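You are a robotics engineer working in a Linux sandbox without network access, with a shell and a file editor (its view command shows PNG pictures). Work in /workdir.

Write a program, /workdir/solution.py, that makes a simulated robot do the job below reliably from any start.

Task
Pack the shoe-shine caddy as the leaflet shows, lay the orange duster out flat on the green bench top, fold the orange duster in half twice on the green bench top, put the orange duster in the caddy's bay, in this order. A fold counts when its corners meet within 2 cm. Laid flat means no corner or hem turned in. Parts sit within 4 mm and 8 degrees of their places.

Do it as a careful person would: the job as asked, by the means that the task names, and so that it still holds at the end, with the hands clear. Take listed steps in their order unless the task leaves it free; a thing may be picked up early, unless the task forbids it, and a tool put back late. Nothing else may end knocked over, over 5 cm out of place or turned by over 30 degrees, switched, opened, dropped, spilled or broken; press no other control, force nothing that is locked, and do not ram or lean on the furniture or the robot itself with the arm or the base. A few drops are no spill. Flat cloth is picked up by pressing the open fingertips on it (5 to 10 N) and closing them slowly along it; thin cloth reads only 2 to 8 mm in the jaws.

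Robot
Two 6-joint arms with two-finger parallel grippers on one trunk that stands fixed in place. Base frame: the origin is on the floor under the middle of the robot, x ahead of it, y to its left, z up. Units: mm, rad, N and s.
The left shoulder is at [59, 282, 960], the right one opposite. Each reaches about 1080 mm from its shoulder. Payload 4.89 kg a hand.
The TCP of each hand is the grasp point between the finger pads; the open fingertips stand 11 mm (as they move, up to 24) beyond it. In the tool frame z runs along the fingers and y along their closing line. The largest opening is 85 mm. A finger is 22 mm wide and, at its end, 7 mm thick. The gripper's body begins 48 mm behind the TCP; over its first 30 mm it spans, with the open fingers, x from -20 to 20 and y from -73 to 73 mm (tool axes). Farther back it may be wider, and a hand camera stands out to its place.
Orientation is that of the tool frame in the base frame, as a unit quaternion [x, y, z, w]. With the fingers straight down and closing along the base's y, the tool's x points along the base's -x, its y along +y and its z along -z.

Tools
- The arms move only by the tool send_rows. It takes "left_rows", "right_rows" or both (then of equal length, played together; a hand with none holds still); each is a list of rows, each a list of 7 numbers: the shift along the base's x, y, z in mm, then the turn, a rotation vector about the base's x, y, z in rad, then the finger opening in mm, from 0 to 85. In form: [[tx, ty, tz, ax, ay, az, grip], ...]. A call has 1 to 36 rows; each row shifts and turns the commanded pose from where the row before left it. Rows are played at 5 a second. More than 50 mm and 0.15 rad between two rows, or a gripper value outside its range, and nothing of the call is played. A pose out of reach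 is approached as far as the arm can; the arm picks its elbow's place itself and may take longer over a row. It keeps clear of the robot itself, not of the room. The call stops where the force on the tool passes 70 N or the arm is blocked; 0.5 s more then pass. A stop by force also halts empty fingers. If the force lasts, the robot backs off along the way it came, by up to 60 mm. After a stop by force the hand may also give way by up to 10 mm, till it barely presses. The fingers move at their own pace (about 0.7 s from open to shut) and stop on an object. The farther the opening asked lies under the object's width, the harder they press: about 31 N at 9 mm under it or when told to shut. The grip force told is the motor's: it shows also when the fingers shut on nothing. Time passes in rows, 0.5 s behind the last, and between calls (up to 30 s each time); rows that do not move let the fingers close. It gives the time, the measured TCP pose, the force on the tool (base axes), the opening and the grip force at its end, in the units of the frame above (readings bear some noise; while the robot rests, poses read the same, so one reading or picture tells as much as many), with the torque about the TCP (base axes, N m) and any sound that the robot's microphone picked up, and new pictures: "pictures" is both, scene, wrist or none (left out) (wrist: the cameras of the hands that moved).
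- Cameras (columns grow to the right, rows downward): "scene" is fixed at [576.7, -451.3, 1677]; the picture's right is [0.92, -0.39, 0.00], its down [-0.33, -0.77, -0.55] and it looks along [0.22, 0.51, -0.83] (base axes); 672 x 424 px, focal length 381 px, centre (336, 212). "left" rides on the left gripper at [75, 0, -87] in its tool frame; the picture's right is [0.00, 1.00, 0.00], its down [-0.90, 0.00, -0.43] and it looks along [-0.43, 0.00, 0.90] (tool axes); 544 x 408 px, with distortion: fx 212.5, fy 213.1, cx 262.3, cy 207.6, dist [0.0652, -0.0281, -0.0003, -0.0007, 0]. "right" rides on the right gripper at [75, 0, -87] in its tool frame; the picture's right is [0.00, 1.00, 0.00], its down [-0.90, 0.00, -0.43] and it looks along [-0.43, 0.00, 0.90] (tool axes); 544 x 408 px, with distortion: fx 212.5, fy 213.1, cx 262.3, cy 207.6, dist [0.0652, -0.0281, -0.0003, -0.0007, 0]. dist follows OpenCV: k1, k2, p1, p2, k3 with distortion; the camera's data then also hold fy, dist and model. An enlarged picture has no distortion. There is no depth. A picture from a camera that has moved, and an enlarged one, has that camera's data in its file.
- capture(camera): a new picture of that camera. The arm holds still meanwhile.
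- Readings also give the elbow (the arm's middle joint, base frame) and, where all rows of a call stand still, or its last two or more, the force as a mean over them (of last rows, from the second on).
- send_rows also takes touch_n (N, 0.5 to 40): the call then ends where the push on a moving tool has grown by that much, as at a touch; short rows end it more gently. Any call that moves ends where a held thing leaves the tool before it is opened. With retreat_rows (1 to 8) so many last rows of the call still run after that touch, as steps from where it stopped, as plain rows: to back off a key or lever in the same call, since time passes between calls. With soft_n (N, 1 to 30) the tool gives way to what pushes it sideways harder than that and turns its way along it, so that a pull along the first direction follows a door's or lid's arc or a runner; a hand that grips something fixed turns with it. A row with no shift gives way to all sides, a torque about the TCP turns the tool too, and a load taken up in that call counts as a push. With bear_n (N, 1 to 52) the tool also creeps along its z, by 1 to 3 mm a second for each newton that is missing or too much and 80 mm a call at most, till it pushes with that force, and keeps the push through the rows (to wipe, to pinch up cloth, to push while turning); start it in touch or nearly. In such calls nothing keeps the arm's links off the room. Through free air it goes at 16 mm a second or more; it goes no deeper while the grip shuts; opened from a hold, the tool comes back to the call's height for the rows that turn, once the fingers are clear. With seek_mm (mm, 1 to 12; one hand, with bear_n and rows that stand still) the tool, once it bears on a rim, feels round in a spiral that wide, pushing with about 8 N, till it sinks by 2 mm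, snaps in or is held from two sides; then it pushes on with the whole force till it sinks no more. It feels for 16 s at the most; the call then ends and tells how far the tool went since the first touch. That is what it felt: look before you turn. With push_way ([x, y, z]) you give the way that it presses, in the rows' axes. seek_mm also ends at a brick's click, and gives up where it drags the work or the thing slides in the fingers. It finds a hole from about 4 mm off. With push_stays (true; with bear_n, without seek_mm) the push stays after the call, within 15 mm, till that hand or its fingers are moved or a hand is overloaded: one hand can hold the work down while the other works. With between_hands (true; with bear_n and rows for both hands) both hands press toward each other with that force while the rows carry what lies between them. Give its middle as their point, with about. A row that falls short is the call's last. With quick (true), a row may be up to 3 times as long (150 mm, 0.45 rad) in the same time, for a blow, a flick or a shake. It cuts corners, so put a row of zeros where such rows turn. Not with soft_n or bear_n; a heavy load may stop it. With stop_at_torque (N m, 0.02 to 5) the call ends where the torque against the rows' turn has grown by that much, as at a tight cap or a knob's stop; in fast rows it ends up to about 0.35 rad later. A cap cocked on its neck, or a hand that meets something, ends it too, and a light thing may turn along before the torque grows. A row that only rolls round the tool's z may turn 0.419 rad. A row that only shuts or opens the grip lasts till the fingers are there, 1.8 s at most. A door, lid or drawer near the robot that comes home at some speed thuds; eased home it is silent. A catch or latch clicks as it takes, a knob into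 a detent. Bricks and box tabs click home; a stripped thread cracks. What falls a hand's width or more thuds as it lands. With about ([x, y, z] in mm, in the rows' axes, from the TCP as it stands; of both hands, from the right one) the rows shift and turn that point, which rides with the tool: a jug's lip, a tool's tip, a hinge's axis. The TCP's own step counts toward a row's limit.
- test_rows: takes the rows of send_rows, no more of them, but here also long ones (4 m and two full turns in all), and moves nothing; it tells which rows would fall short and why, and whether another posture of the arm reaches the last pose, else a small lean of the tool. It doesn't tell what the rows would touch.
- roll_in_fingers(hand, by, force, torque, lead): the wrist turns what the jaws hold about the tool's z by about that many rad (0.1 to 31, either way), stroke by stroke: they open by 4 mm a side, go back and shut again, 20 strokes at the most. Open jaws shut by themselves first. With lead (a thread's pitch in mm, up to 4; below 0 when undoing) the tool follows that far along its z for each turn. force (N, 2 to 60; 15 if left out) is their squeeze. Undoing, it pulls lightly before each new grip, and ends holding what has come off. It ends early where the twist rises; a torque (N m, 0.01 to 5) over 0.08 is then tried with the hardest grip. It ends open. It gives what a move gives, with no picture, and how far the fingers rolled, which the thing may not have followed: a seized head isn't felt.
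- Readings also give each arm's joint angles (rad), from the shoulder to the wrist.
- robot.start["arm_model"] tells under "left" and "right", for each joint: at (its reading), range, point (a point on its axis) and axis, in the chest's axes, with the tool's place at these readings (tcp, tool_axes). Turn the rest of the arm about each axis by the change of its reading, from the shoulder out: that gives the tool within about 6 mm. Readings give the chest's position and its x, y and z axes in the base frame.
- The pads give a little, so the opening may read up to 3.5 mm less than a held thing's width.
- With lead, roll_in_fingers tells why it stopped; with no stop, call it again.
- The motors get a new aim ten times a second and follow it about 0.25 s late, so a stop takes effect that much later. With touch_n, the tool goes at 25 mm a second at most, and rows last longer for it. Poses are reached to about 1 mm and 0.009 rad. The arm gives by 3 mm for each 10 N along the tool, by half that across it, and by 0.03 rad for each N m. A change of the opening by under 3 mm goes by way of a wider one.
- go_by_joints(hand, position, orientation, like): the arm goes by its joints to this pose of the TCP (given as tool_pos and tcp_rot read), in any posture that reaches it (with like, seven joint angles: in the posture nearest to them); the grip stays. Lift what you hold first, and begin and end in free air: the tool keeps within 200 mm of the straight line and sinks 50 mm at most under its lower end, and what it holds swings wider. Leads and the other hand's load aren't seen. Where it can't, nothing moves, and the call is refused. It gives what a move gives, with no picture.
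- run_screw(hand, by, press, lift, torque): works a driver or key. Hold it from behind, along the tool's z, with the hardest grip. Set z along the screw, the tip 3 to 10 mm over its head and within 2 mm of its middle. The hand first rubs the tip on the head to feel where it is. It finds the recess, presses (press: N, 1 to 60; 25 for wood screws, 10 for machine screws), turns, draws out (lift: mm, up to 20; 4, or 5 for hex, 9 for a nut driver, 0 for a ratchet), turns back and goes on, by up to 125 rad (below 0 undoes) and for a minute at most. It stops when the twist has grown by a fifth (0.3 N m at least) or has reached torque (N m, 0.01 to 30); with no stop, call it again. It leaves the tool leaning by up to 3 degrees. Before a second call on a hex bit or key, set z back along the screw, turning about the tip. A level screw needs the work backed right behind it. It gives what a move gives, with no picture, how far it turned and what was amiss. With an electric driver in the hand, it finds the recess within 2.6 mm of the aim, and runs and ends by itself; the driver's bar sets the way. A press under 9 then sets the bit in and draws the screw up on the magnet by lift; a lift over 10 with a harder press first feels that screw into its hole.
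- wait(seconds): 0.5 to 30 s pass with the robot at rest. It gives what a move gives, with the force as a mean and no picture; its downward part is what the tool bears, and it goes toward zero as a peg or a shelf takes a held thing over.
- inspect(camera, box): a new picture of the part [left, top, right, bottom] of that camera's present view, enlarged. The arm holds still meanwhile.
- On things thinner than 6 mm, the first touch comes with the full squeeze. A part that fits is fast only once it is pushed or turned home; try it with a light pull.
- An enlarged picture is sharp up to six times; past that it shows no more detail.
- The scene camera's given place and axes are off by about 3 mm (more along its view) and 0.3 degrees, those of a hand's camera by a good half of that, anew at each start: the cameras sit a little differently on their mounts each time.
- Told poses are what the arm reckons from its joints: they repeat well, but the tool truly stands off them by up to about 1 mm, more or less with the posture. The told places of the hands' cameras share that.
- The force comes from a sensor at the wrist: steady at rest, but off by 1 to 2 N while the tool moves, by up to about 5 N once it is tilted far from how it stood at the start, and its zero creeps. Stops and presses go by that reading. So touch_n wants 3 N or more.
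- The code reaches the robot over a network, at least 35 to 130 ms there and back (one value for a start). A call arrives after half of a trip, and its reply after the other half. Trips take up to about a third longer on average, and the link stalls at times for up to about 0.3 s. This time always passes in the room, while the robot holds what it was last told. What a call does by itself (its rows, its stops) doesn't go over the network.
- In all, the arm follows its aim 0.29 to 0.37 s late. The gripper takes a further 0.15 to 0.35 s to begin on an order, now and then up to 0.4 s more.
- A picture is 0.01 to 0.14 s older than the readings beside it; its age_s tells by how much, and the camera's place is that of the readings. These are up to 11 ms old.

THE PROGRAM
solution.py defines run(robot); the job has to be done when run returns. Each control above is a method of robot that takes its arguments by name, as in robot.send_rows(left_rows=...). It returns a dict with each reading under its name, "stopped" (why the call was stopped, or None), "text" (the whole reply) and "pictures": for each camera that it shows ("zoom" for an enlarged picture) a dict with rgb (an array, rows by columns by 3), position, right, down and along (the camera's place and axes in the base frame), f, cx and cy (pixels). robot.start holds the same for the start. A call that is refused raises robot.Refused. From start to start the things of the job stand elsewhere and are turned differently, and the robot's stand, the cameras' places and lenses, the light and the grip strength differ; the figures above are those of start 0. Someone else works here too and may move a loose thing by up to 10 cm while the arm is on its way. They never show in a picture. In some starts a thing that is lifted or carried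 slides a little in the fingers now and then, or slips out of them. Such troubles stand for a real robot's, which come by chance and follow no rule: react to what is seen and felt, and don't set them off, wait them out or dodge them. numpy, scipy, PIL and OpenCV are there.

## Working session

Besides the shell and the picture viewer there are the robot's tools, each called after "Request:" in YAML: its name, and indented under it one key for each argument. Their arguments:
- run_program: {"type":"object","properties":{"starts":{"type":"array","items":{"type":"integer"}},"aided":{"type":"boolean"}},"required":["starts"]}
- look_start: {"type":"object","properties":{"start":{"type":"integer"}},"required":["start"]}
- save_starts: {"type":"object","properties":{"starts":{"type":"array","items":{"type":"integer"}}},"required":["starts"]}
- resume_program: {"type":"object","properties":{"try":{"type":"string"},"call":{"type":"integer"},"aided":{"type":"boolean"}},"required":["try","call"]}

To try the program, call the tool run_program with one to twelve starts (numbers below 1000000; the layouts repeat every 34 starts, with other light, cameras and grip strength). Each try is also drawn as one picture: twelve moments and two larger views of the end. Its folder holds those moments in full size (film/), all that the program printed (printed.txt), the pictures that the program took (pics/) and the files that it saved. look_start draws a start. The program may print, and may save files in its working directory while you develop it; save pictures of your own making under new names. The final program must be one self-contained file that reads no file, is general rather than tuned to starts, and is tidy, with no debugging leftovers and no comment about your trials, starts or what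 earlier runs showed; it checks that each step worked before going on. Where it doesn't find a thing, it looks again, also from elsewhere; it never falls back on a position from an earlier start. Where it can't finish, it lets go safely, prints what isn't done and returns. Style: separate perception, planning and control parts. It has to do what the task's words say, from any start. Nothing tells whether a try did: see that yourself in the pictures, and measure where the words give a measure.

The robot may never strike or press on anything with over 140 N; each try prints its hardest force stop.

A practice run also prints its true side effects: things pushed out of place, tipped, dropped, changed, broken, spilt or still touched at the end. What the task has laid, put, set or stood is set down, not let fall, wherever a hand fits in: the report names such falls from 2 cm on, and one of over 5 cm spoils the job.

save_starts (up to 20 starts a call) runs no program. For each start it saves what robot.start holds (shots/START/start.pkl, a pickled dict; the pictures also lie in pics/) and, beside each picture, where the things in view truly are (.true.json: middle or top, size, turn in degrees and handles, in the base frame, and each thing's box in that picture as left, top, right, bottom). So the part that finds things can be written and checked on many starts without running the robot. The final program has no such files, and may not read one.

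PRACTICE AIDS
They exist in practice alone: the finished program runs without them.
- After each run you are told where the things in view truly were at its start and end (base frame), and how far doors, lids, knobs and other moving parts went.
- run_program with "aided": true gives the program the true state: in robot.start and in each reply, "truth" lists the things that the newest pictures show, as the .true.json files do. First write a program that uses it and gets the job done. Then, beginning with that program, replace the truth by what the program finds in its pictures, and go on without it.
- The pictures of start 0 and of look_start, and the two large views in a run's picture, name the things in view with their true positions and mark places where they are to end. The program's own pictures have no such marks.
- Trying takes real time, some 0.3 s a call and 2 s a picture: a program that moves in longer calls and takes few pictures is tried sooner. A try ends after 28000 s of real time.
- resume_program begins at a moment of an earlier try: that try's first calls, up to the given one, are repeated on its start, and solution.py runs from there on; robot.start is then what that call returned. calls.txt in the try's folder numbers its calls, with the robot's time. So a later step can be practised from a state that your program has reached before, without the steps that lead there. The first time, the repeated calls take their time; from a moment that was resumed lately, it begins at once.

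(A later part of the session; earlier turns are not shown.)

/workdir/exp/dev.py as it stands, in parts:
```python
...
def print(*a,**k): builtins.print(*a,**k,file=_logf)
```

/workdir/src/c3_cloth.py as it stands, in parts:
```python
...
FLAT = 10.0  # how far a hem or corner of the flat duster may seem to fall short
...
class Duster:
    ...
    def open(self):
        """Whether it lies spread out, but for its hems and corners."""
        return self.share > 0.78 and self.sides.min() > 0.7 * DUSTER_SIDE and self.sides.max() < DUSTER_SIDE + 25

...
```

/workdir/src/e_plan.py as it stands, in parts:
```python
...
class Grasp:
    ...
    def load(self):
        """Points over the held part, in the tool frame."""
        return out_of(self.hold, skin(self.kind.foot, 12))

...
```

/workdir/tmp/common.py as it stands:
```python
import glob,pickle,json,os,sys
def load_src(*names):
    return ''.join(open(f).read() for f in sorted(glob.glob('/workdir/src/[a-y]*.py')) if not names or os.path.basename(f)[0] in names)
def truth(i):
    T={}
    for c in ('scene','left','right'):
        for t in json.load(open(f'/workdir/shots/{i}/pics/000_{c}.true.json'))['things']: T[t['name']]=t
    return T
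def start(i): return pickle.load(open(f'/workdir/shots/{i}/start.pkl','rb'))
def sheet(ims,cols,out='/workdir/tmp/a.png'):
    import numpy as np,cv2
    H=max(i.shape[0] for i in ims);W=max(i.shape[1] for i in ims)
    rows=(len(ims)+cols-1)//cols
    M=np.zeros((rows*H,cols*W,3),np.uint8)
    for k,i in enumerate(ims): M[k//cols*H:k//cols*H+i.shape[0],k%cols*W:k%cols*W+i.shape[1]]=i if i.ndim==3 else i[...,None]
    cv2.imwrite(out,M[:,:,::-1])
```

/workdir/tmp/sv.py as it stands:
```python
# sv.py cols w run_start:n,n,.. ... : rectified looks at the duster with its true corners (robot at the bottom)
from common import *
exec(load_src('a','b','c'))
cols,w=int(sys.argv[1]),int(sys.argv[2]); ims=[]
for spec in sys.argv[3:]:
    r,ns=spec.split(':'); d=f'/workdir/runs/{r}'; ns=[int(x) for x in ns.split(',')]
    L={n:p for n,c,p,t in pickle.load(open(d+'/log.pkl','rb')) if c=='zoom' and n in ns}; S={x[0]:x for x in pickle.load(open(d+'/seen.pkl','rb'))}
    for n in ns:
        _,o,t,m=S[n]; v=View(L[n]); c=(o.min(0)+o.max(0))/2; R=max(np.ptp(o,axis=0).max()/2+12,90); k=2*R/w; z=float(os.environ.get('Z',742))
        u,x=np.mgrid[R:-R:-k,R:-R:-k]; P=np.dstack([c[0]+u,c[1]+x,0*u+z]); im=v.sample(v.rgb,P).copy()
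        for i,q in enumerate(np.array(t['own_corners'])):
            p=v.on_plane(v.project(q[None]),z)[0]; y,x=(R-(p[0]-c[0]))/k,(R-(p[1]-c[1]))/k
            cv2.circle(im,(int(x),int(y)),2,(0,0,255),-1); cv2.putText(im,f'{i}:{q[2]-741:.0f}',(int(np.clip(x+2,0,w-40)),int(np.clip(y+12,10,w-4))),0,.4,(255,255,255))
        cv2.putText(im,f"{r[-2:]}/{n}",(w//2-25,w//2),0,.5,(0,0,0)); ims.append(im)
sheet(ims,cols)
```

Request:
run_program:
  starts: [205,206,207,209,210,211,213,215,218,219,221,222]
  aided: true

```text
start 205: the program ran to its end; ended at 609 s after 251 calls; force stops 0; side effects: none; picture: runs/098_start205/film.png
truly, at the start (base frame, mm): black wax tin middle [677.0, -275.0, 753.0], turned 169.0 degrees; brown wax tin middle [339.0, -584.0, 753.0], turned 58.0 degrees; cream wax tin middle [659.0, -384.0, 753.0], turned 124.0 degrees; black dauber middle [540.0, -263.0, 768.0], turned -1.0 degrees; brown dauber middle [447.0, -262.0, 768.0], turned -107.0 degrees; cream dauber middle [614.0, -275.0, 768.0], turned 22.0 degrees; blue cream pot middle [555.0, -454.0, 763.0], turned -143.0 degrees; red cream pot middle [333.0, -419.0, 763.0], turned -132.0 degrees; black buffing brush middle [359.0, -297.0, 758.0], turned 46.0 degrees; brown buffing brush middle [423.0, -402.0, 758.0], turned 7.0 degrees; orange duster middle [448.0, 146.0, 758.0], its own corners [[555.0, 169.0, 784.0], [494.0, 78.0, 742.0], [459.0, 98.0, 761.0], [400.0, 259.0, 747.0]], 30% lying open; green bench top top [630.0, 0.0, 740.0], turned -90.0 degrees; caddy's bay top [402.0, -110.0, 752.0], turned -90.0 degrees; shoe-shine caddy middle [495.0, -110.0, 758.0], turned -90.0 degrees; leaflet middle [841.0, -80.0, 873.0], turned -87.0 degrees
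truly, at the end (base frame, mm): black wax tin middle [677.0, -275.0, 753.0], turned 169.0 degrees; brown wax tin middle [339.0, -584.0, 753.0], turned 58.0 degrees; cream wax tin middle [659.0, -384.0, 753.0], turned 124.0 degrees; black dauber middle [540.0, -263.0, 768.0], turned -1.0 degrees; brown dauber middle [447.0, -262.0, 768.0], turned -107.0 degrees; cream dauber middle [614.0, -275.0, 768.0], turned 22.0 degrees; blue cream pot middle [555.0, -454.0, 763.0], turned -143.0 degrees; red cream pot middle [333.0, -419.0, 763.0], turned -132.0 degrees; black buffing brush middle [359.0, -297.0, 758.0], turned 46.0 degrees; brown buffing brush middle [423.0, -402.0, 758.0], turned 7.0 degrees; orange duster middle [487.0, 435.0, 745.0], its own corners [[454.0, 518.0, 751.0], [439.0, 502.0, 754.0], [445.0, 521.0, 743.0], [450.0, 517.0, 754.0]], 28% lying open; green bench top top [630.0, 0.0, 740.0], turned -90.0 degrees; caddy's bay top [402.0, -110.0, 752.0], turned -90.0 degrees

start 206: the program ran to its end; ended at 24 s after 12 calls; force stops 0; side effects: none; picture: runs/098_start206/film.png
truly, at the start (base frame, mm): black wax tin middle [794.0, -361.0, 753.0], turned -137.0 degrees; brown wax tin middle [656.0, -253.0, 753.0], turned -10.0 degrees; cream wax tin middle [1048.0, -280.0, 753.0], turned -107.0 degrees; black dauber middle [892.0, -260.0, 768.0], turned 122.0 degrees; brown dauber middle [695.0, -320.0, 768.0], turned 143.0 degrees; cream dauber middle [676.0, -435.0, 768.0], turned 160.0 degrees; blue cream pot middle [750.0, -489.0, 763.0], turned -116.0 degrees; red cream pot middle [625.0, -330.0, 763.0], turned 87.0 degrees; black buffing brush middle [774.0, -265.0, 758.0], turned 3.0 degrees; brown buffing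 brush middle [920.0, -412.0, 758.0], turned 37.0 degrees; orange duster middle [789.0, 240.0, 755.0], its own corners [[868.0, 308.0, 745.0], [863.0, 229.0, 741.0], [800.0, 120.0, 774.0], [672.0, 299.0, 745.0]], 37% lying open; caddy's bay top [702.0, -10.0, 752.0], turned -90.0 degrees; shoe-shine caddy middle [795.0, -10.0, 758.0], turned -90.0 degrees
truly, at the end (base frame, mm): black wax tin middle [794.0, -361.0, 753.0], turned -137.0 degrees; brown wax tin middle [656.0, -253.0, 753.0], turned -10.0 degrees; cream wax tin middle [1048.0, -280.0, 753.0], turned -107.0 degrees; black dauber middle [892.0, -260.0, 768.0], turned 122.0 degrees; brown dauber middle [695.0, -320.0, 768.0], turned 143.0 degrees; cream dauber middle [676.0, -435.0, 768.0], turned 160.0 degrees; blue cream pot middle [750.0, -489.0, 763.0], turned -116.0 degrees; red cream pot middle [625.0, -330.0, 763.0], turned 87.0 degrees; black buffing brush middle [774.0, -265.0, 758.0], turned 3.0 degrees; brown buffing brush middle [920.0, -412.0, 758.0], turned 37.0 degrees; orange duster middle [789.0, 240.0, 755.0], its own corners [[868.0, 308.0, 745.0], [863.0, 229.0, 741.0], [800.0, 120.0, 774.0], [672.0, 299.0, 745.0]], 37% lying open; green bench top top [930.0, 100.0, 740.0], turned -90.0 degrees; caddy's bay top [702.0, -10.0, 752.0], turned -90.0 degrees; shoe-shine caddy middle [795.0, -10.0, 758.0], turned -90.0 degrees; leaflet middle [1124.0, 19.0, 873.0], turned -98.0 degrees

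start 207: the program ran to its end; ended at 680 s after 279 calls; force stops 0; side effects: none; picture: runs/098_start207/film.png
truly, at the start (base frame, mm): black wax tin middle [530.0, -331.0, 753.0], turned -113.0 degrees; brown wax tin middle [489.0, -243.0, 753.0], turned -152.0 degrees; cream wax tin middle [780.0, -351.0, 753.0], turned -39.0 degrees; black dauber middle [509.0, -400.0, 768.0], turned -33.0 degrees; brown dauber middle [599.0, -345.0, 768.0], turned 76.0 degrees; cream dauber middle [649.0, -281.0, 768.0], turned -24.0 degrees; blue cream pot middle [873.0, -359.0, 763.0], turned 9.0 degrees; red cream pot middle [530.0, -493.0, 763.0], turned 97.0 degrees; black buffing brush middle [811.0, -261.0, 758.0], turned 173.0 degrees; brown buffing brush middle [662.0, -497.0, 758.0], turned 102.0 degrees; orange duster middle [575.0, 272.0, 760.0], its own corners [[664.0, 312.0, 752.0], [645.0, 230.0, 742.0], [611.0, 240.0, 766.0], [478.0, 357.0, 741.0]], 28% lying open; green bench top top [780.0, 50.0, 740.0], turned -90.0 degrees; caddy's bay top [552.0, -60.0, 752.0], turned -90.0 degrees; shoe-shine caddy middle [645.0, -60.0, 758.0], turned -90.0 degrees
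truly, at the end (base frame, mm): black wax tin middle [530.0, -331.0, 753.0], turned -113.0 degrees; brown wax tin middle [489.0, -243.0, 753.0], turned -152.0 degrees; cream wax tin middle [780.0, -351.0, 753.0], turned -39.0 degrees; black dauber middle [509.0, -400.0, 768.0], turned -33.0 degrees; brown dauber middle [599.0, -345.0, 768.0], turned 76.0 degrees; cream dauber middle [649.0, -281.0, 768.0], turned -24.0 degrees; blue cream pot middle [873.0, -359.0, 763.0], turned 9.0 degrees; red cream pot middle [530.0, -493.0, 763.0], turned 97.0 degrees; black buffing brush middle [811.0, -261.0, 758.0], turned 173.0 degrees; brown buffing brush middle [662.0, -497.0, 758.0], turned 102.0 degrees; orange duster middle [597.0, 292.0, 756.0], its own corners [[701.0, 280.0, 741.0], [528.0, 245.0, 766.0], [547.0, 369.0, 743.0], [549.0, 261.0, 755.0]], 31% lying open; green bench top top [780.0, 50.0, 740.0], turned -90.0 degrees; caddy's bay top [552.0, -60.0, 752.0], turned -90.0 degrees

start 209: the program ran to its end; ended at 377 s after 170 calls; force stops 0; side effects: none; picture: runs/098_start209/film.png
truly, at the start (base frame, mm): black wax tin middle [740.0, -289.0, 753.0], turned 111.0 degrees; brown wax tin middle [632.0, -232.0, 753.0], turned 25.0 degrees; cream wax tin middle [612.0, -493.0, 753.0], turned 99.0 degrees; black dauber middle [674.0, -336.0, 768.0], turned 60.0 degrees; brown dauber middle [764.0, -492.0, 768.0], turned -91.0 degrees; cream dauber middle [735.0, -379.0, 768.0], turned -154.0 degrees; blue cream pot middle [852.0, -232.0, 763.0], turned 149.0 degrees; red cream pot middle [542.0, -401.0, 763.0], turned -84.0 degrees; black buffing brush middle [618.0, -370.0, 758.0], turned -85.0 degrees; brown buffing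 brush middle [945.0, -427.0, 758.0], turned 100.0 degrees; orange duster middle [729.0, 315.0, 752.0], its own corners [[827.0, 405.0, 741.0], [786.0, 268.0, 741.0], [663.0, 199.0, 750.0], [670.0, 431.0, 745.0]], 44% lying open; green bench top top [880.0, 50.0, 740.0], turned -90.0 degrees; caddy's bay top [652.0, -60.0, 752.0], turned -90.0 degrees; shoe-shine caddy middle [745.0, -60.0, 758.0], turned -90.0 degrees
truly, at the end (base frame, mm): black wax tin middle [757.0, -336.0, 753.0], turned 101.0 degrees; brown wax tin middle [669.0, -360.0, 753.0], turned -18.0 degrees; cream wax tin middle [612.0, -493.0, 753.0], turned 99.0 degrees; black dauber middle [699.0, -383.0, 768.0], turned 97.0 degrees; brown dauber middle [764.0, -492.0, 768.0], turned -91.0 degrees; cream dauber middle [735.0, -379.0, 768.0], turned -154.0 degrees; blue cream pot middle [876.0, -293.0, 763.0], turned 117.0 degrees; red cream pot middle [542.0, -401.0, 763.0], turned -84.0 degrees; black buffing brush middle [619.0, -390.0, 758.0], turned -92.0 degrees; brown buffing brush middle [945.0, -427.0, 758.0], turned 100.0 degrees; orange duster middle [657.0, -48.0, 756.0], its own corners [[602.0, 31.0, 743.0], [596.0, -13.0, 743.0], [613.0, 15.0, 746.0], [603.0, 18.0, 746.0]], 22% lying open; green bench top top [880.0, 50.0, 740.0], turned -90.0 degrees; caddy's bay top [690.0, -203.0, 752.0], turned -74.0 degrees; shoe-shine caddy middle [780.0, -177.0, 758.0], turned -74.0 degrees

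start 210: the program ran to its end; ended at 647 s after 274 calls; force stops 0; side effects: none; picture: runs/098_start210/film.png
truly, at the start (base frame, mm): black wax tin middle [541.0, -407.0, 753.0], turned 0.0 degrees; brown wax tin middle [321.0, -197.0, 753.0], turned -96.0 degrees; cream wax tin middle [453.0, -200.0, 753.0], turned 91.0 degrees; black dauber middle [378.0, -348.0, 768.0], turned -117.0 degrees; brown dauber middle [462.0, -143.0, 768.0], turned 77.0 degrees; cream dauber middle [436.0, -319.0, 768.0], turned -95.0 degrees; blue cream pot middle [248.0, -230.0, 763.0], turned 117.0 degrees; red cream pot middle [378.0, -288.0, 763.0], turned 116.0 degrees; black buffing brush middle [673.0, -194.0, 758.0], turned -9.0 degrees; brown buffing brush middle [601.0, -296.0, 758.0], turned 10.0 degrees; orange duster middle [396.0, 398.0, 759.0], its own corners [[453.0, 488.0, 749.0], [436.0, 341.0, 742.0], [419.0, 346.0, 741.0], [330.0, 493.0, 741.0]], 26% lying open; green bench top top [580.0, 150.0, 740.0], turned -90.0 degrees; leaflet middle [798.0, 157.0, 873.0], turned -91.0 degrees; shoe-shine caddy middle [445.0, 40.0, 758.0], turned -90.0 degrees
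truly, at the end (base frame, mm): black wax tin middle [541.0, -407.0, 753.0], turned 0.0 degrees; brown wax tin middle [321.0, -197.0, 753.0], turned -96.0 degrees; cream wax tin middle [453.0, -200.0, 753.0], turned 91.0 degrees; black dauber middle [378.0, -348.0, 768.0], turned -117.0 degrees; brown dauber middle [462.0, -143.0, 768.0], turned 77.0 degrees; cream dauber middle [436.0, -319.0, 768.0], turned -95.0 degrees; blue cream pot middle [248.0, -230.0, 763.0], turned 117.0 degrees; red cream pot middle [378.0, -288.0, 763.0], turned 116.0 degrees; black buffing brush middle [673.0, -194.0, 758.0], turned -9.0 degrees; brown buffing brush middle [601.0, -296.0, 758.0], turned 10.0 degrees; orange duster middle [517.0, 367.0, 742.0], its own corners [[647.0, 512.0, 741.0], [377.0, 496.0, 741.0], [388.0, 224.0, 751.0], [655.0, 238.0, 741.0]], 98% lying open; green bench top top [580.0, 150.0, 740.0], turned -90.0 degrees; caddy's bay top [352.0, 40.0, 752.0], turned -90.0 degrees; leaflet middle [798.0, 157.0, 873.0], turned -91.0 degrees

start 211: the program ran to its end; ended at 643 s after 279 calls; force stops 0; side effects: none; picture: runs/098_start211/film.png
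truly, at the start (base frame, mm): black wax tin middle [837.0, -463.0, 753.0], turned -159.0 degrees; brown wax tin middle [562.0, -347.0, 753.0], turned -112.0 degrees; cream wax tin middle [734.0, -257.0, 753.0], turned 116.0 degrees; black dauber middle [832.0, -368.0, 768.0], turned 126.0 degrees; brown dauber middle [545.0, -481.0, 768.0], turned -160.0 degrees; cream dauber middle [617.0, -239.0, 768.0], turned 125.0 degrees; blue cream pot middle [700.0, -455.0, 763.0], turned 93.0 degrees; red cream pot middle [539.0, -425.0, 763.0], turned 82.0 degrees; black buffing brush middle [821.0, -282.0, 758.0], turned -71.0 degrees; brown buffing brush middle [895.0, -339.0, 758.0], turned -90.0 degrees; orange duster middle [666.0, 180.0, 759.0], its own corners [[754.0, 208.0, 745.0], [728.0, 146.0, 742.0], [691.0, 134.0, 754.0], [583.0, 270.0, 750.0]], 30% lying open; green bench top top [830.0, 50.0, 740.0], turned -90.0 degrees; caddy's bay top [602.0, -60.0, 752.0], turned -90.0 degrees; shoe-shine caddy middle [695.0, -60.0, 758.0], turned -90.0 degrees
truly, at the end (base frame, mm): black wax tin middle [837.0, -463.0, 753.0], turned -159.0 degrees; brown wax tin middle [562.0, -347.0, 753.0], turned -112.0 degrees; cream wax tin middle [734.0, -257.0, 753.0], turned 116.0 degrees; black dauber middle [832.0, -368.0, 768.0], turned 126.0 degrees; brown dauber middle [545.0, -481.0, 768.0], turned -160.0 degrees; cream dauber middle [617.0, -239.0, 768.0], turned 125.0 degrees; blue cream pot middle [700.0, -455.0, 763.0], turned 93.0 degrees; red cream pot middle [539.0, -425.0, 763.0], turned 82.0 degrees; black buffing brush middle [821.0, -282.0, 758.0], turned -71.0 degrees; brown buffing brush middle [895.0, -339.0, 758.0], turned -90.0 degrees; orange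 duster middle [608.0, 293.0, 755.0], its own corners [[680.0, 250.0, 741.0], [629.0, 221.0, 741.0], [601.0, 437.0, 741.0], [620.0, 260.0, 747.0]], 28% lying open; green bench top top [830.0, 50.0, 740.0], turned -90.0 degrees; caddy's bay top [602.0, -60.0, 752.0], turned -90.0 degrees

start 213: the program ran to its end; ended at 660 s after 304 calls; force stops 0; side effects: none; picture: runs/098_start213/film.png
truly, at the start (base frame, mm): black wax tin middle [546.0, -185.0, 753.0], turned -19.0 degrees; brown wax tin middle [401.0, -226.0, 753.0], turned -3.0 degrees; cream wax tin middle [392.0, -348.0, 753.0], turned -175.0 degrees; black dauber middle [556.0, -292.0, 768.0], turned -146.0 degrees; brown dauber middle [363.0, -470.0, 768.0], turned 45.0 degrees; cream dauber middle [355.0, -418.0, 768.0], turned 136.0 degrees; blue cream pot middle [501.0, -452.0, 763.0], turned -22.0 degrees; red cream pot middle [304.0, -349.0, 763.0], turned -15.0 degrees; black buffing brush middle [659.0, -194.0, 758.0], turned 90.0 degrees; brown buffing brush middle [658.0, -368.0, 758.0], turned 150.0 degrees; orange duster middle [512.0, 253.0, 758.0], its own corners [[578.0, 351.0, 768.0], [575.0, 195.0, 741.0], [539.0, 190.0, 741.0], [408.0, 297.0, 755.0]], 29% lying open; green bench top top [630.0, 100.0, 740.0], turned -90.0 degrees; caddy's bay top [402.0, -10.0, 752.0], turned -90.0 degrees; leaflet middle [839.0, -85.0, 873.0], turned -80.0 degrees; shoe-shine caddy middle [495.0, -10.0, 758.0], turned -90.0 degrees
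truly, at the end (base frame, mm): black wax tin middle [546.0, -185.0, 753.0], turned -19.0 degrees; brown wax tin middle [401.0, -226.0, 753.0], turned -3.0 degrees; cream wax tin middle [392.0, -348.0, 753.0], turned -175.0 degrees; black dauber middle [556.0, -292.0, 768.0], turned -146.0 degrees; brown dauber middle [363.0, -470.0, 768.0], turned 45.0 degrees; cream dauber middle [355.0, -418.0, 768.0], turned 136.0 degrees; blue cream pot middle [501.0, -452.0, 763.0], turned -22.0 degrees; red cream pot middle [304.0, -349.0, 763.0], turned -15.0 degrees; black buffing brush middle [659.0, -194.0, 758.0], turned 90.0 degrees; brown buffing brush middle [658.0, -368.0, 758.0], turned 150.0 degrees; orange duster middle [499.0, 462.0, 744.0], its own corners [[445.0, 537.0, 746.0], [445.0, 539.0, 748.0], [459.0, 542.0, 745.0], [449.0, 530.0, 749.0]], 27% lying open; green bench top top [630.0, 100.0, 740.0], turned -90.0 degrees; caddy's bay top [402.0, -10.0, 752.0], turned -90.0 degrees

start 215: the program ran to its end; ended at 644 s after 259 calls; force stops 0; side effects: none; picture: runs/098_start215/film.png
truly, at the start (base frame, mm): black wax tin middle [813.0, -287.0, 753.0], turned 88.0 degrees; brown wax tin middle [756.0, -409.0, 753.0], turned 71.0 degrees; cream wax tin middle [889.0, -453.0, 753.0], turned 163.0 degrees; black dauber middle [678.0, -552.0, 768.0], turned 163.0 degrees; brown dauber middle [677.0, -342.0, 768.0], turned -52.0 degrees; cream dauber middle [713.0, -487.0, 768.0], turned 85.0 degrees; blue cream pot middle [837.0, -375.0, 763.0], turned -173.0 degrees; red cream pot middle [761.0, -508.0, 763.0], turned 84.0 degrees; black buffing brush middle [949.0, -285.0, 758.0], turned 31.0 degrees; brown buffing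 brush middle [1066.0, -384.0, 758.0], turned 42.0 degrees; orange duster middle [775.0, 155.0, 757.0], its own corners [[875.0, 199.0, 761.0], [830.0, 110.0, 745.0], [753.0, 41.0, 746.0], [697.0, 244.0, 748.0]], 33% lying open; green bench top top [980.0, 0.0, 740.0], turned -90.0 degrees; caddy's bay top [752.0, -110.0, 752.0], turned -90.0 degrees
truly, at the end (base frame, mm): black wax tin middle [813.0, -287.0, 753.0], turned 88.0 degrees; brown wax tin middle [756.0, -409.0, 753.0], turned 71.0 degrees; cream wax tin middle [889.0, -453.0, 753.0], turned 163.0 degrees; black dauber middle [678.0, -552.0, 768.0], turned 163.0 degrees; brown dauber middle [677.0, -342.0, 768.0], turned -52.0 degrees; cream dauber middle [713.0, -487.0, 768.0], turned 85.0 degrees; blue cream pot middle [837.0, -375.0, 763.0], turned -173.0 degrees; red cream pot middle [761.0, -508.0, 763.0], turned 84.0 degrees; black buffing brush middle [949.0, -285.0, 758.0], turned 31.0 degrees; brown buffing brush middle [1066.0, -384.0, 758.0], turned 42.0 degrees; orange duster middle [703.0, 273.0, 749.0], its own corners [[606.0, 134.0, 730.0], [748.0, 285.0, 741.0], [676.0, 402.0, 748.0], [770.0, 249.0, 741.0]], 47% lying open; green bench top top [980.0, 0.0, 740.0], turned -90.0 degrees; caddy's bay top [752.0, -110.0, 752.0], turned -90.0 degrees

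start 218: the program ran to its end; ended at 629 s after 251 calls; force stops 0; side effects: none; picture: runs/098_start218/film.png
truly, at the start (base frame, mm): black wax tin middle [772.0, -452.0, 753.0], turned 7.0 degrees; brown wax tin middle [766.0, -220.0, 753.0], turned 71.0 degrees; cream wax tin middle [607.0, -198.0, 753.0], turned 31.0 degrees; black dauber middle [727.0, -289.0, 768.0], turned -101.0 degrees; brown dauber middle [872.0, -284.0, 768.0], turned -83.0 degrees; cream dauber middle [853.0, -212.0, 768.0], turned -161.0 degrees; blue cream pot middle [654.0, -440.0, 763.0], turned -34.0 degrees; red cream pot middle [626.0, -353.0, 763.0], turned -97.0 degrees; black buffing brush middle [611.0, -279.0, 758.0], turned -179.0 degrees; brown buffing brush middle [828.0, -356.0, 758.0], turned 14.0 degrees; orange duster middle [736.0, 262.0, 757.0], its own corners [[823.0, 265.0, 753.0], [790.0, 205.0, 742.0], [697.0, 152.0, 743.0], [683.0, 374.0, 747.0]], 36% lying open; green bench top top [880.0, 100.0, 740.0], turned -90.0 degrees; caddy's bay top [652.0, -10.0, 752.0], turned -90.0 degrees; shoe-shine caddy middle [745.0, -10.0, 758.0], turned -90.0 degrees
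truly, at the end (base frame, mm): black wax tin middle [772.0, -452.0, 753.0], turned 7.0 degrees; brown wax tin middle [766.0, -220.0, 753.0], turned 71.0 degrees; cream wax tin middle [607.0, -198.0, 753.0], turned 31.0 degrees; black dauber middle [727.0, -289.0, 768.0], turned -101.0 degrees; brown dauber middle [872.0, -284.0, 768.0], turned -83.0 degrees; cream dauber middle [853.0, -212.0, 768.0], turned -161.0 degrees; blue cream pot middle [654.0, -440.0, 763.0], turned -34.0 degrees; red cream pot middle [626.0, -353.0, 763.0], turned -97.0 degrees; black buffing brush middle [611.0, -279.0, 758.0], turned -179.0 degrees; brown buffing brush middle [828.0, -356.0, 758.0], turned 14.0 degrees; orange duster middle [743.0, 368.0, 742.0], its own corners [[931.0, 419.0, 745.0], [780.0, 211.0, 741.0], [559.0, 324.0, 741.0], [699.0, 546.0, 750.0]], 97% lying open; green bench top top [880.0, 100.0, 740.0], turned -90.0 degrees; caddy's bay top [652.0, -10.0, 752.0], turned -90.0 degrees

start 219: the program ran to its end; ended at 675 s after 285 calls; force stops 0; side effects: none; picture: runs/098_start219/film.png
truly, at the start (base frame, mm): black wax tin middle [737.0, -231.0, 753.0], turned -19.0 degrees; brown wax tin middle [638.0, -289.0, 753.0], turned 107.0 degrees; cream wax tin middle [814.0, -285.0, 753.0], turned -89.0 degrees; black dauber middle [644.0, -436.0, 768.0], turned 63.0 degrees; brown dauber middle [648.0, -372.0, 768.0], turned -61.0 degrees; cream dauber middle [984.0, -460.0, 768.0], turned 103.0 degrees; blue cream pot middle [908.0, -226.0, 763.0], turned 168.0 degrees; red cream pot middle [695.0, -553.0, 763.0], turned 102.0 degrees; black buffing brush middle [951.0, -337.0, 758.0], turned -75.0 degrees; brown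 buffing brush middle [844.0, -461.0, 758.0], turned 89.0 degrees; orange duster middle [743.0, 287.0, 753.0], its own corners [[777.0, 412.0, 741.0], [821.0, 263.0, 742.0], [766.0, 180.0, 781.0], [632.0, 358.0, 743.0]], 42% lying open; green bench top top [930.0, 50.0, 740.0], turned -90.0 degrees; caddy's bay top [702.0, -60.0, 752.0], turned -90.0 degrees
truly, at the end (base frame, mm): black wax tin middle [737.0, -231.0, 753.0], turned -19.0 degrees; brown wax tin middle [638.0, -289.0, 753.0], turned 107.0 degrees; cream wax tin middle [814.0, -285.0, 753.0], turned -89.0 degrees; black dauber middle [644.0, -436.0, 768.0], turned 63.0 degrees; brown dauber middle [648.0, -372.0, 768.0], turned -61.0 degrees; cream dauber middle [984.0, -460.0, 768.0], turned 103.0 degrees; blue cream pot middle [908.0, -226.0, 763.0], turned 168.0 degrees; red cream pot middle [695.0, -553.0, 763.0], turned 102.0 degrees; black buffing brush middle [951.0, -337.0, 758.0], turned -75.0 degrees; brown buffing brush middle [844.0, -461.0, 758.0], turned 89.0 degrees; orange duster middle [779.0, 322.0, 747.0], its own corners [[957.0, 260.0, 744.0], [721.0, 247.0, 744.0], [625.0, 399.0, 742.0], [792.0, 387.0, 741.0]], 71% lying open; green bench top top [930.0, 50.0, 740.0], turned -90.0 degrees; caddy's bay top [702.0, -60.0, 752.0], turned -90.0 degrees

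start 221: the program ran to its end; ended at 590 s after 247 calls; force stops 0; side effects: none; picture: runs/098_start221/film.png
truly, at the start (base frame, mm): black wax tin middle [788.0, -189.0, 753.0], turned -91.0 degrees; brown wax tin middle [492.0, -172.0, 753.0], turned -100.0 degrees; cream wax tin middle [705.0, -433.0, 753.0], turned -45.0 degrees; black dauber middle [604.0, -352.0, 768.0], turned 59.0 degrees; brown dauber middle [745.0, -245.0, 768.0], turned -77.0 degrees; cream dauber middle [588.0, -115.0, 768.0], turned 63.0 degrees; blue cream pot middle [563.0, -262.0, 763.0], turned -155.0 degrees; red cream pot middle [525.0, -343.0, 763.0], turned 104.0 degrees; black buffing brush middle [691.0, -193.0, 758.0], turned 89.0 degrees; brown buffing brush middle [814.0, -319.0, 758.0], turned 42.0 degrees; orange duster middle [651.0, 388.0, 758.0], its own corners [[688.0, 499.0, 741.0], [722.0, 341.0, 742.0], [685.0, 342.0, 741.0], [564.0, 459.0, 741.0]], 27% lying open; green bench top top [780.0, 150.0, 740.0], turned -90.0 degrees; caddy's bay top [552.0, 40.0, 752.0], turned -90.0 degrees; shoe-shine caddy middle [645.0, 40.0, 758.0], turned -90.0 degrees
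truly, at the end (base frame, mm): black wax tin middle [788.0, -189.0, 753.0], turned -91.0 degrees; brown wax tin middle [492.0, -172.0, 753.0], turned -100.0 degrees; cream wax tin middle [705.0, -433.0, 753.0], turned -45.0 degrees; black dauber middle [604.0, -352.0, 768.0], turned 59.0 degrees; brown dauber middle [745.0, -245.0, 768.0], turned -77.0 degrees; cream dauber middle [588.0, -115.0, 768.0], turned 63.0 degrees; blue cream pot middle [563.0, -262.0, 763.0], turned -155.0 degrees; red cream pot middle [525.0, -343.0, 763.0], turned 104.0 degrees; black buffing brush middle [691.0, -193.0, 758.0], turned 89.0 degrees; brown buffing brush middle [814.0, -319.0, 758.0], turned 42.0 degrees; orange duster middle [606.0, 415.0, 742.0], its own corners [[569.0, 603.0, 741.0], [792.0, 445.0, 741.0], [632.0, 223.0, 748.0], [434.0, 400.0, 755.0]], 97% lying open; green bench top top [780.0, 150.0, 740.0], turned -90.0 degrees; caddy's bay top [552.0, 40.0, 752.0], turned -90.0 degrees

start 222: the program ran to its end; ended at 582 s after 245 calls; force stops 0; side effects: shine caddy tipped; shine caddy on the floor; picture: runs/098_start222/film.png
truly, at the start (base frame, mm): black wax tin middle [861.0, -219.0, 753.0], turned -129.0 degrees; brown wax tin middle [723.0, -287.0, 753.0], turned -122.0 degrees; cream wax tin middle [983.0, -287.0, 753.0], turned -176.0 degrees; black dauber middle [832.0, -295.0, 768.0], turned 172.0 degrees; brown dauber middle [607.0, -350.0, 768.0], turned -118.0 degrees; cream dauber middle [759.0, -415.0, 768.0], turned -178.0 degrees; blue cream pot middle [629.0, -213.0, 763.0], turned 7.0 degrees; red cream pot middle [985.0, -191.0, 763.0], turned -36.0 degrees; black buffing brush middle [972.0,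 -379.0, 758.0], turned 155.0 degrees; brown buffing brush middle [638.0, -440.0, 758.0], turned -51.0 degrees; orange duster middle [758.0, 338.0, 756.0], its own corners [[851.0, 367.0, 743.0], [819.0, 302.0, 741.0], [761.0, 226.0, 749.0], [657.0, 422.0, 745.0]], 35% lying open; green bench top top [930.0, 100.0, 740.0], turned -90.0 degrees; caddy's bay top [702.0, -10.0, 752.0], turned -90.0 degrees
truly, at the end (base frame, mm): black wax tin middle [861.0, -219.0, 753.0], turned -129.0 degrees; brown wax tin middle [723.0, -287.0, 753.0], turned -122.0 degrees; cream wax tin middle [983.0, -287.0, 753.0], turned -176.0 degrees; black dauber middle [832.0, -295.0, 768.0], turned 172.0 degrees; brown dauber middle [607.0, -350.0, 768.0], turned -118.0 degrees; cream dauber middle [759.0, -415.0, 768.0], turned -178.0 degrees; blue cream pot middle [626.0, -212.0, 763.0], turned 12.0 degrees; red cream pot middle [985.0, -191.0, 763.0], turned -36.0 degrees; black buffing brush middle [972.0, -379.0, 758.0], turned 155.0 degrees; brown buffing brush middle [638.0, -440.0, 758.0], turned -51.0 degrees; orange duster middle [694.0, 420.0, 751.0], its own corners [[751.0, 547.0, 755.0], [668.0, 294.0, 749.0], [727.0, 338.0, 748.0], [784.0, 494.0, 741.0]], 32% lying open; green bench top top [930.0, 100.0, 740.0], turned -90.0 degrees; caddy's bay top [530.0, 6.0, 30.0], turned -96.0 degrees
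```

```bash
cd /workdir; cat > tmp/cs.sh <<'EOF'
#!/bin/bash
# compact cloth summary of a run
for d in /workdir/runs/$1_start${2:-*}; do echo; echo "=== ${d##*start} $(head -1 $d/dev.txt | cut -c1-18)"; sed -n '2,$p' $d/dev.txt | sed -n "${FROM:-1,\$}p" | grep -v "call \|caddy  \|laid  " | sed -E 's/^\[([0-9]+) [0-9]+ r[0-9]+\] seen /\1/; s/^\[[^]]*\] pinched //; s/ g[0-9]+//g; s/duster: //; s/; looking again//; s/    step /s/; s/it is not in the jaws/LOST/; s/, /,/g; s/ true / /; s/[0-9.]+\///; s/ \[[0-9,]+\] box/ box/; s/ top [0-9.]+//; s/( [-0-9]:[01]\.[0-9])+//; s/  +/ /g' | awk '{printf "%s|", $0} /FLAT|DONE|FOLD.*(True|False)$/ {printf "\n"}'; done
EOF
chmod +x tmp/cs.sh; tmp/cs.sh $(ls runs | tail -1 | cut -c1-3)
```

```text
=== 205 bench [630.   0.] 
24 0.3 |s35| l:3 r:1 w2.3 w6.2|49 0.35 |s18| l:3 r:0 w2.7 w2.7|71 0.99 in 6 [1,0,-1,4] z [9,0,0,13] |FLAT|
 r:1 l:2 w2.3 w2.0|90 0.51 box [279,138] |FOLD1 [9,0,0] [-5,3,3] [0,-1,2] True|
 l:- w6.2|101 0.27 box [139,141] |FOLD2 [0,0,0] SPREAD 9 xy 8 [[-2,3,1],[-1,4,2],[-8,2,3]] True|
 l:- w4.3|121 0.28 box [153,141] | turn 0.3|STOWED SPREAD 47 xy 47 [[24,16,0],[31,3,3],[46,7,4]] wall -6 turn -8 True|DONE|
127 0.28 box [155,142] | l:0 w4.7|141 0.29 box [158,157] |s35| l:3 r:- w0.0 w3.1|LOST|158 0.28 box [153,157] |s18| l:- r:- w2.7 w2.3|177 0.5 |s35| l:2 r:1 w2.3 w2.3|201 0.99 in 3 [2,0,1,4] z [0,2,8,0] |FLAT|
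 r:0 l:3 w2.3 w2.7|222 0.52 box [280,139] |FOLD1 [18,0,8] [-18,9,7] [-9,6,14] True|
231 0.52 box [280,138] |FOLD1 [12,0,15] [-10,3,11] [-7,5,14] True|
240 0.52 box [280,138] |FOLD1 [13,0,0] [-11,3,12] [-3,3,11] True|
 l:- w6.6|251 0.28 box [142,143] |GAVE UP KeyError('budget')|real 1379.8737120628357|
=== 206 GAVE UP Trouble('t
real 23.711219549179077|
=== 207 bench [780.  50.] 
26 0.28 |s35| l:3 r:1 w2.1 w2.3|48 0.46 |s18| l:3 r:0 w2.3 w2.3|70 0.94 in 17 [-2,-1,-33,4] z [9,0,0,11] |s35| l:- r:1 w11.3 w2.3|96 0.99 in 5 [-9,-2,-1,7] z [0,19,10,0] |FLAT|
 r:0 l:3 w0.0 w2.8|LOST|110 0.96 in 12 [-15,0,-13,-3] z [0,19,10,0] |s18| l:3 r:0 w2.8 w1.2|133 0.92 in 20 [-36,1,-35,0] z [11,0,0,13] |s35| l:1 r:0 w2.1 w2.3|157 1.0 in 5 [-9,-2,4,2] z [3,24,6,0] |FLAT|
 r:3 l:2 w2.3 w2.3|176 0.51 box [282,138] |FOLD1 [16,0,39] [6,3,1] [-31,-26,28] True|
196 0.52 box [282,139] |FOLD1 [0,0,0] [7,6,1] [5,-2,11] True|
 l:- w11.3|207 0.32 |FOLD2 [60,20,80] SPREAD 141 xy 141 [[103,60,2],[140,14,5],[135,7,7]] False|
it is not folded neatly|210 0.32 |s18| l:- r:- w2.3 w2.3|228 0.27 |s35| l:- r:- w3.2 w3.2|254 0.27 | l:- w4.8|267 0.2 | l:0 w8.7|279 0.31 |GAVE UP KeyError('budget')|real 1388.595368862152|
=== 209 bench [880.  50.] 
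24 0.44 |s35| l:3 r:2 w2.4 w2.4|47 0.94 in 13 [5,-4,-18,3] z [0,3,7,0] |s18| l:0 r:1 w2.4 w2.4|69 1.0 in 10 [1,-8,4,3] z [7,17,1,7] | wipe -135deg [10]|79 1.0 in 8 [5,-3,4,4] z [5,15,1,7] |FLAT|
 r:2 l:3 w2.4 w2.4|98 0.52 box [280,138] |FOLD1 [15,0,0] [-8,7,17] [-7,2,2] True|
106 0.53 box [279,138] |FOLD1 [0,0,0] [0,6,11] [-7,2,2] True|
 l:- w6.4|117 0.27 box [140,141] |FOLD2 [15,0,13] SPREAD 20 xy 19 [[-17,4,5],[-4,-2,5],[-1,13,8]] True|
126 0.28 box [140,142] |FOLD2 [0,0,14] SPREAD 21 xy 21 [[-4,-2,2],[-18,-2,4],[-1,10,5]] True|
135 0.28 box [140,141] |FOLD2 [0,0,0] SPREAD 20 xy 20 [[-4,-2,2],[-15,-2,3],[0,10,5]] True|
 l:- w10.4|a hand fell short of its goal|GAVE UP Trouble('the duster is not to be seen')|real 707.1505312919617|
=== 210 bench [580. 150.] 
24 0.26 |s18| l:3 r:- w3.0 w8.4|48 0.39 |s35| l:3 r:2 w4.9 w2.3|71 0.49 |s18| l:1 r:2 w2.3 w2.7|98 0.99 in 6 [3,0,-4,0] z [0,6,8,0] |FLAT|
 r:3 l:0 w2.7 w2.3|117 0.51 box [281,141] |FOLD1 [13,0,0] [-3,2,11] [2,3,14] True|
 l:- w4.2|128 0.26 box [138,138] |FOLD2 [0,36,0] SPREAD 43 xy 28 [[0,1,6],[-1,17,6],[-20,20,33]] True|
144 0.27 box [140,138] |FOLD2 [0,0,0] SPREAD 24 xy 15 [[0,0,4],[3,2,5],[-10,9,20]] True|
 l:- w14.1|161 0.26 box [140,135] | turn 0.1|STOWED SPREAD 21 xy 19 [[1,0,6],[2,3,8],[-17,1,12]] wall -16 turn -2 True|DONE|
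167 0.26 box [142,137] | l:- w10.3|181 0.25 box [146,153] |s35| l:- r:- w1.9 w6.8|205 0.77 |s18| l:0 r:3 w2.7 w2.7|242 0.95 in 14 [-13,-1,-17,-7] z [14,8,0,16] |s35| l:1 r:2 w2.3 w2.3|274 0.98 in 5 [0,2,-2,4] z [0,0,10,0] |GAVE UP KeyError('budget')|real 1473.3032281398773|
=== 211 bench [830.  50.] 
24 0.3 |s35| l:3 r:- w2.0 w3.6|50 0.67 |s18| l:3 r:0 w2.0 w2.4|78 0.98 in 15 [0,3,3,-19] z [3,0,0,6] | wipe -147deg [11]|86 0.99 in 16 [-2,1,1,-5] z [-7,0,0,6] | wipe -146deg [15]|98 0.99 in 16 [-2,1,1,-5] z [-6,0,0,6] |s35| l:2 r:1 w2.4 w2.4|123 0.99 in 5 [-2,1,3,-1] z [5,11,10,0] |FLAT|
 r:0 l:3 w2.8 w2.4|143 0.51 box [281,138] |FOLD1 [7,0,0] [-4,10,9] [5,0,2] True|
 l:- w3.2|154 0.27 box [141,141] |FOLD2 [89,89,0] SPREAD 120 xy 119 [[3,9,3],[-9,1,7],[-92,79,17]] True|
186 0.27 box [144,141] |FOLD2 [6,0,0] SPREAD 18 xy 18 [[5,7,3],[-10,-4,4],[-8,1,6]] True|
 l:- w13.6|203 0.27 box [139,144] | turn 0.2|STOWED SPREAD 37 xy 36 [[-14,12,2],[-18,7,4],[-33,16,6]] wall -12 turn -5 True|DONE|
209 0.27 box [142,145] | l:- w3.6|224 0.28 |s18| l:3 r:- w0.0 w2.4|LOST|242 0.29 |s35| l:2 r:- w0.0 w5.2|LOST|260 0.3 |s18| l:2 r:- w2.4 w2.8|279 0.28 |GAVE UP KeyError('budget')|real 1448.2786376476288|
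=== 213 bench [630. 100.] 
26 0.29 |s35| l:0 r:- w1.5 w2.7|56 0.42 |s18| l:0 r:- w0.0 w0.0|LOST|72 0.43 |s35| l:0 r:- w5.7 w3.4|98 0.67 |s18| l:1 r:2 w2.3 w8.0|124 0.98 in 7 [-2,-2,-6,-2] z [6,10,0,0] |FLAT|
 r:3 l:0 w1.9 w2.3|145 0.46 box [286,127] |FOLD1 [42,56,49] [36,2,4] [-15,-17,19] True|
191 0.38 |FOLD1 [15,60,0] [33,13,4] [13,-14,19] False|
it is not folded neatly|194 0.38 |s35| l:1 r:3 w1.9 w2.3|219 0.99 in 6 [0,3,-3,-2] z [12,0,0,7] |FLAT|
 r:2 l:1 w2.3 w2.3|240 0.5 box [279,140] |FOLD1 [22,0,6] [-14,-3,10] [-3,0,8] True|
248 0.51 box [279,139] |FOLD1 [0,0,7] [-4,-2,8] [-3,0,8] True|
 l:- w3.4|259 0.27 box [144,142] |FOLD2 [35,28,36] SPREAD 38 xy 34 [[-7,-18,2],[-6,-17,7],[-30,-13,17]] True|
304 0.27 box [142,141] |GAVE UP KeyError('budget')|real 1442.4222707748413|
=== 215 bench [980.   0.] 
24 0.33 |s35| l:3 r:2 w2.5 w2.0|42 0.52 |s18| l:0 r:- w2.5 w2.8|65 0.42 |s35| l:0 r:1 w2.0 w2.8|90 0.62 |s18| l:3 r:2 w0.0 w2.5|LOST|108 0.61 |s35| l:0 r:- w2.5 w2.0|132 0.98 in 10 [-13,-16,2,3] z [7,19,0,0] |FLAT|
 r:2 l:3 w2.5 w2.5|151 0.52 box [277,136] |FOLD1 [0,0,10] [3,3,10] [-11,5,18] True|
 l:- w3.2|162 0.27 box [146,138] |FOLD2 [0,25,13] SPREAD 36 xy 35 [[5,27,7],[-29,20,8],[-4,-2,12]] False|
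170 0.27 box [146,138] |FOLD2 [0,0,12] SPREAD 33 xy 33 [[7,24,2],[-25,19,7],[-3,-2,9]] False|
it is not folded neatly|172 0.27 box [149,140] | l:- w5.5|184 0.28 box [138,164] | l:- w3.5|196 0.28 | l:3 w2.8|208 0.29 | l:- w3.5|220 0.2 | l:- w6.5|233 0.26 |s18| l:- r:- w3.2 w2.5|259 0.47 |GAVE UP KeyError('budget')|real 1476.6068427562714|
=== 218 bench [880. 100.] 
24 0.36 |s18| l:3 r:2 w2.5 w2.5|50 0.89 in 23 [3,-16,-25,6] z [0,3,0,0] |s35| l:0 r:1 w2.5 w2.5|74 1.0 in 5 [2,1,3,4] z [5,11,3,5] |FLAT|
 r:2 l:3 w2.5 w2.5|93 0.52 box [279,138] |FOLD1 [0,0,14] [-1,4,9] [-4,-2,2] True|
101 0.52 box [279,137] |FOLD1 [0,0,0] [-1,4,8] [-1,2,1] True|
 l:- w7.6|115 0.27 box [138,142] |FOLD2 [0,0,0] SPREAD 14 xy 9 [[-3,-1,2],[-9,3,8],[-2,4,13]] True|
 l:- w5.1|132 0.26 box [143,139] | turn 0.4|STOWED SPREAD 40 xy 40 [[-39,-4,3],[-20,1,4],[-22,-1,8]] wall -12 turn -5 True|DONE|
138 0.26 box [145,141] | l:- w3.6|152 0.27 |s18| l:0 r:- w2.9 w7.6|179 0.24 |s35| l:0 r:- w1.1 w3.2|205 0.27 |s18| l:- r:- w4.0 w2.1|229 0.52 |s35| l:3 r:2 w2.1 w3.2|251 0.97 in 15 [-13,-22,-7,-5] z [4,0,0,9] |GAVE UP KeyError('budget')|real 1416.1512069702148|
=== 219 bench [930.  50.] 
24 0.42 |s35| l:0 r:2 w2.9 w2.0|49 0.4 |s18| l:1 r:2 w4.9 w2.3|77 0.54 |s35| l:1 r:2 w3.2 w2.0|111 0.58 |s18| l:1 r:2 w3.2 w1.7|145 0.57 |s35| l:1 r:2 w3.2 w2.0|169 0.58 |s18| l:1 r:2 w3.2 w8.7|196 0.58 |s35| l:1 r:2 w2.3 w2.0|225 1.0 in 7 [4,-2,2,1] z [2,0,4,0] |FLAT|
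 r:3 l:0 w2.3 w2.3|245 0.51 box [281,139] |FOLD1 [0,0,0] [-2,2,18] [-14,6,12] True|
 l:- w7.2|256 0.27 box [145,141] |FOLD2 [0,13,21] SPREAD 33 xy 28 [[10,18,2],[-1,-3,6],[-6,25,21]] False|
265 0.27 box [142,146] |FOLD2 [0,0,0] SPREAD 23 xy 23 [[10,17,2],[-2,-4,5],[-3,12,17]] False|
it is not folded neatly|268 0.27 box [144,149] |s18| l:- r:- w2.3 w2.9|285 0.71 |GAVE UP KeyError('budget')|real 1406.1566274166107|
=== 221 bench [780. 150.] 
24 0.27 box [169,158] |s35| l:0 r:1 w2.2 w0.0|LOST|38 0.3 box [191,163] |s18| l:0 r:- w2.2 w3.0|65 0.32 |s35| l:0 r:1 w4.1 w1.9|89 0.97 in 14 [-17,-11,5,1] z [0,18,0,0] | wipe -131deg [13]|99 1.0 in 8 [-1,-6,4,1] z [0,16,0,0] |FLAT|
 r:2 l:3 w1.9 w2.2|118 0.51 box [278,139] |FOLD1 [0,0,7] [-3,0,8] [-5,0,4] True|
 l:- w3.3|129 0.26 |FOLD2 [18,11,41] SPREAD 39 xy 38 [[27,27,0],[7,14,1],[-2,2,3]] False|
it is not folded neatly|132 0.26 box [155,145] |s18| l:- r:- w12.9 w1.9|LOST|154 0.28 | l:- w1.9|166 0.25 |s35| l:- r:- w3.7 w4.4|188 0.31 |s18| l:0 r:2 w1.5 w2.2|212 0.96 in 16 [-2,-13,-19,-17] z [1,14,0,0] |s35| l:0 r:3 w2.2 w3.0|247 0.97 in 16 [3,4,-4,-26] z [0,0,7,14] |GAVE UP KeyError('budget')|real 1383.761961698532|
=== 222 bench [930. 100.] 
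24 0.35 |s18| l:3 r:2 w2.3 w2.3|48 0.99 in 5 [2,5,2,4] z [0,0,0,0] |FLAT|
 r:1 l:0 w2.3 w2.0|67 0.52 box [279,137] |FOLD1 [0,0,0] [-4,0,10] [-4,-13,3] True|
 l:- w8.1|81 0.27 box [138,141] |FOLD2 [11,10,10] SPREAD 26 xy 18 [[1,4,2],[-7,6,13],[-16,-2,20]] True|
 l:- w12.0|98 0.25 box [142,142] | turn 0.5|STOWED SPREAD 38 xy 36 [[-26,-10,0],[9,-2,13],[8,-1,14]] wall -4 turn 0 True|DONE|
107 0.25 box [146,143] | l:0 w11.6|121 0.3 |s35| l:- r:2 w2.3 w2.0|149 0.27 |s18| l:- r:- w2.9 w3.2|173 0.23 |s35| l:- r:- w5.6 w4.0|191 0.23 |s18| l:3 r:- w2.3 w2.3|218 0.46 |s35| l:0 r:- w2.3 w6.0|245 0.32 |GAVE UP KeyError('budget')|real 1422.7364373207092|
```

```bash
cd /workdir; python3 - <<'EOF'
import pickle,numpy as np
for s,a,b in ((209,136,150),(222,107,121)):
    print('==',s)
    for n,name,k,r in pickle.load(open(f'runs/098_start{s}/hist.pkl','rb')):
        if a<=n<=b:
            c=[t['centre'] for t in r.get('truth',[]) if t['name']=='shoe-shine caddy']
            print(n,name,{x:y for x,y in k.items() if 'rows' not in x and x!='push_way'},len(k.get('left_rows',[])),r.get('left_tool_pos'),r.get('left_force'),r.get('left_gripper_width'),(r.get('stopped') or '')[:40],c)
EOF
python3 tmp/sv.py 4 420 098_start205:101,251 098_start207:207 098_start209:117 098_start210:128 098_start211:154 098_start213:259 098_start215:162 098_start218:115 098_start219:256 098_start221:129 098_start222:81 && echo ok
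```

```text
== 209
136 send_rows {} 8 [390.2, 480.3, 1119.7] [0.6, -0.1, -0.2] 84.8  []
137 send_rows {} 0 [390.2, 480.3, 1119.9] [0.0, -0.2, 0.1] 84.8  [[745.0, -60.0, 758.0]]
138 inspect {'camera': 'right', 'box': [100, 0, 425, 243]} 0 None None None  [[745.0, -60.0, 758.0]]
139 send_rows {} 0 [390.3, 480.0, 1120.0] [0.1, -0.7, 0.3] 84.8  []
140 send_rows {} 16 [668.5, 360.0, 826.6] [0.1, -0.5, 0.3] 55.7  [[745.0, -60.0, 758.0]]
141 send_rows {} 1 [669.2, 359.5, 787.5] [-0.5, -0.8, 0.2] 55.7  [[745.0, -60.0, 758.0]]
142 send_rows {'touch_n': 10} 3 [668.5, 359.6, 765.0] [0.5, -0.7, 0.5] 55.7  [[745.0, -60.0, 758.0]]
143 send_rows {'bear_n': 12.0} 4 [668.0, 359.0, 760.8] [-2.5, -0.7, 11.8] 56.8  [[745.0, -60.0, 758.0]]
144 send_rows {'bear_n': 12.0} 14 [678.3, 379.9, 765.6] [-1.7, -3.4, 11.3] 12.8  [[745.0, -60.0, 758.0]]
145 send_rows {} 1 [678.5, 379.8, 766.1] [-1.5, -4.0, 13.7] 10.4  [[745.0, -60.0, 758.0]]
146 send_rows {} 32 [655.1, -82.2, 799.3] [-4.5, 30.5, 42.3] 3.2  [[780.0, -177.0, 758.0]]
147 send_rows {} 0 [655.2, -82.6, 799.3] [-4.2, 28.7, 42.5] 3.2  [[780.0, -177.0, 758.0]]
148 send_rows {} 2 [654.5, -81.6, 800.0] [0.9, -0.2, 0.4] 40.0  [[780.0, -177.0, 758.0]]
149 send_rows {} 4 [651.3, -90.2, 858.1] [0.1, 0.1, -0.2] 40.0  [[780.0, -177.0, 758.0]]
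150 send_rows {} 18 [695.5, 403.1, 1072.6] [-0.3, -0.3, -0.1] 84.8  []
== 222
107 inspect {'camera': 'right', 'box': [100, 0, 425, 243]} 0 None None None  [[803.0, -39.0, 758.0]]
108 send_rows {} 0 [391.2, 480.0, 1120.7] [0.3, -0.6, 0.1] 85.2  []
109 send_rows {} 19 [650.1, 45.7, 839.6] [0.0, 0.0, 0.8] 50.4  [[803.0, -39.0, 758.0]]
110 send_rows {} 1 [650.7, 44.9, 799.8] [-0.2, -0.2, 1.2] 50.4  [[803.0, -39.0, 758.0]]
111 send_rows {'touch_n': 10} 3 [650.4, 44.8, 778.7] [0.0, -0.1, 3.2] 50.4  [[803.0, -39.0, 758.0]]
112 send_rows {'bear_n': 7.0} 4 [650.6, 44.6, 777.9] [-1.5, -0.7, 6.7] 50.8  [[803.0, -39.0, 758.0]]
113 send_rows {'bear_n': 7.0} 12 [651.9, 27.6, 783.0] [-1.2, 8.4, 5.6] 15.6  [[812.0, -61.0, 758.0]]
114 send_rows {} 1 [651.9, 27.4, 783.2] [-1.7, 7.5, 7.8] 11.6  [[812.0, -63.0, 758.0]]
115 send_rows {} 36 [805.1, 421.6, 1019.3] [0.0, -1.5, 0.3] 3.2  []
116 send_rows {} 11 [706.1, 302.0, 776.6] [0.8, 0.4, 4.9] 3.6  []
117 send_rows {} 4 [696.5, 325.8, 774.9] [0.7, -0.7, 0.8] 52.8  []
118 send_rows {} 2 [696.6, 325.7, 804.7] [0.4, -0.3, 0.2] 52.8  []
119 send_rows {} 4 [696.1, 325.7, 864.8] [0.1, -1.0, 0.0] 52.8  []
120 send_rows {} 11 [814.6, 363.5, 1072.0] [-0.1, -0.5, 1.3] 84.8  []
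121 inspect {'camera': 'left', 'box': [100, 0, 425, 243]} 0 None None None  []
ok
```

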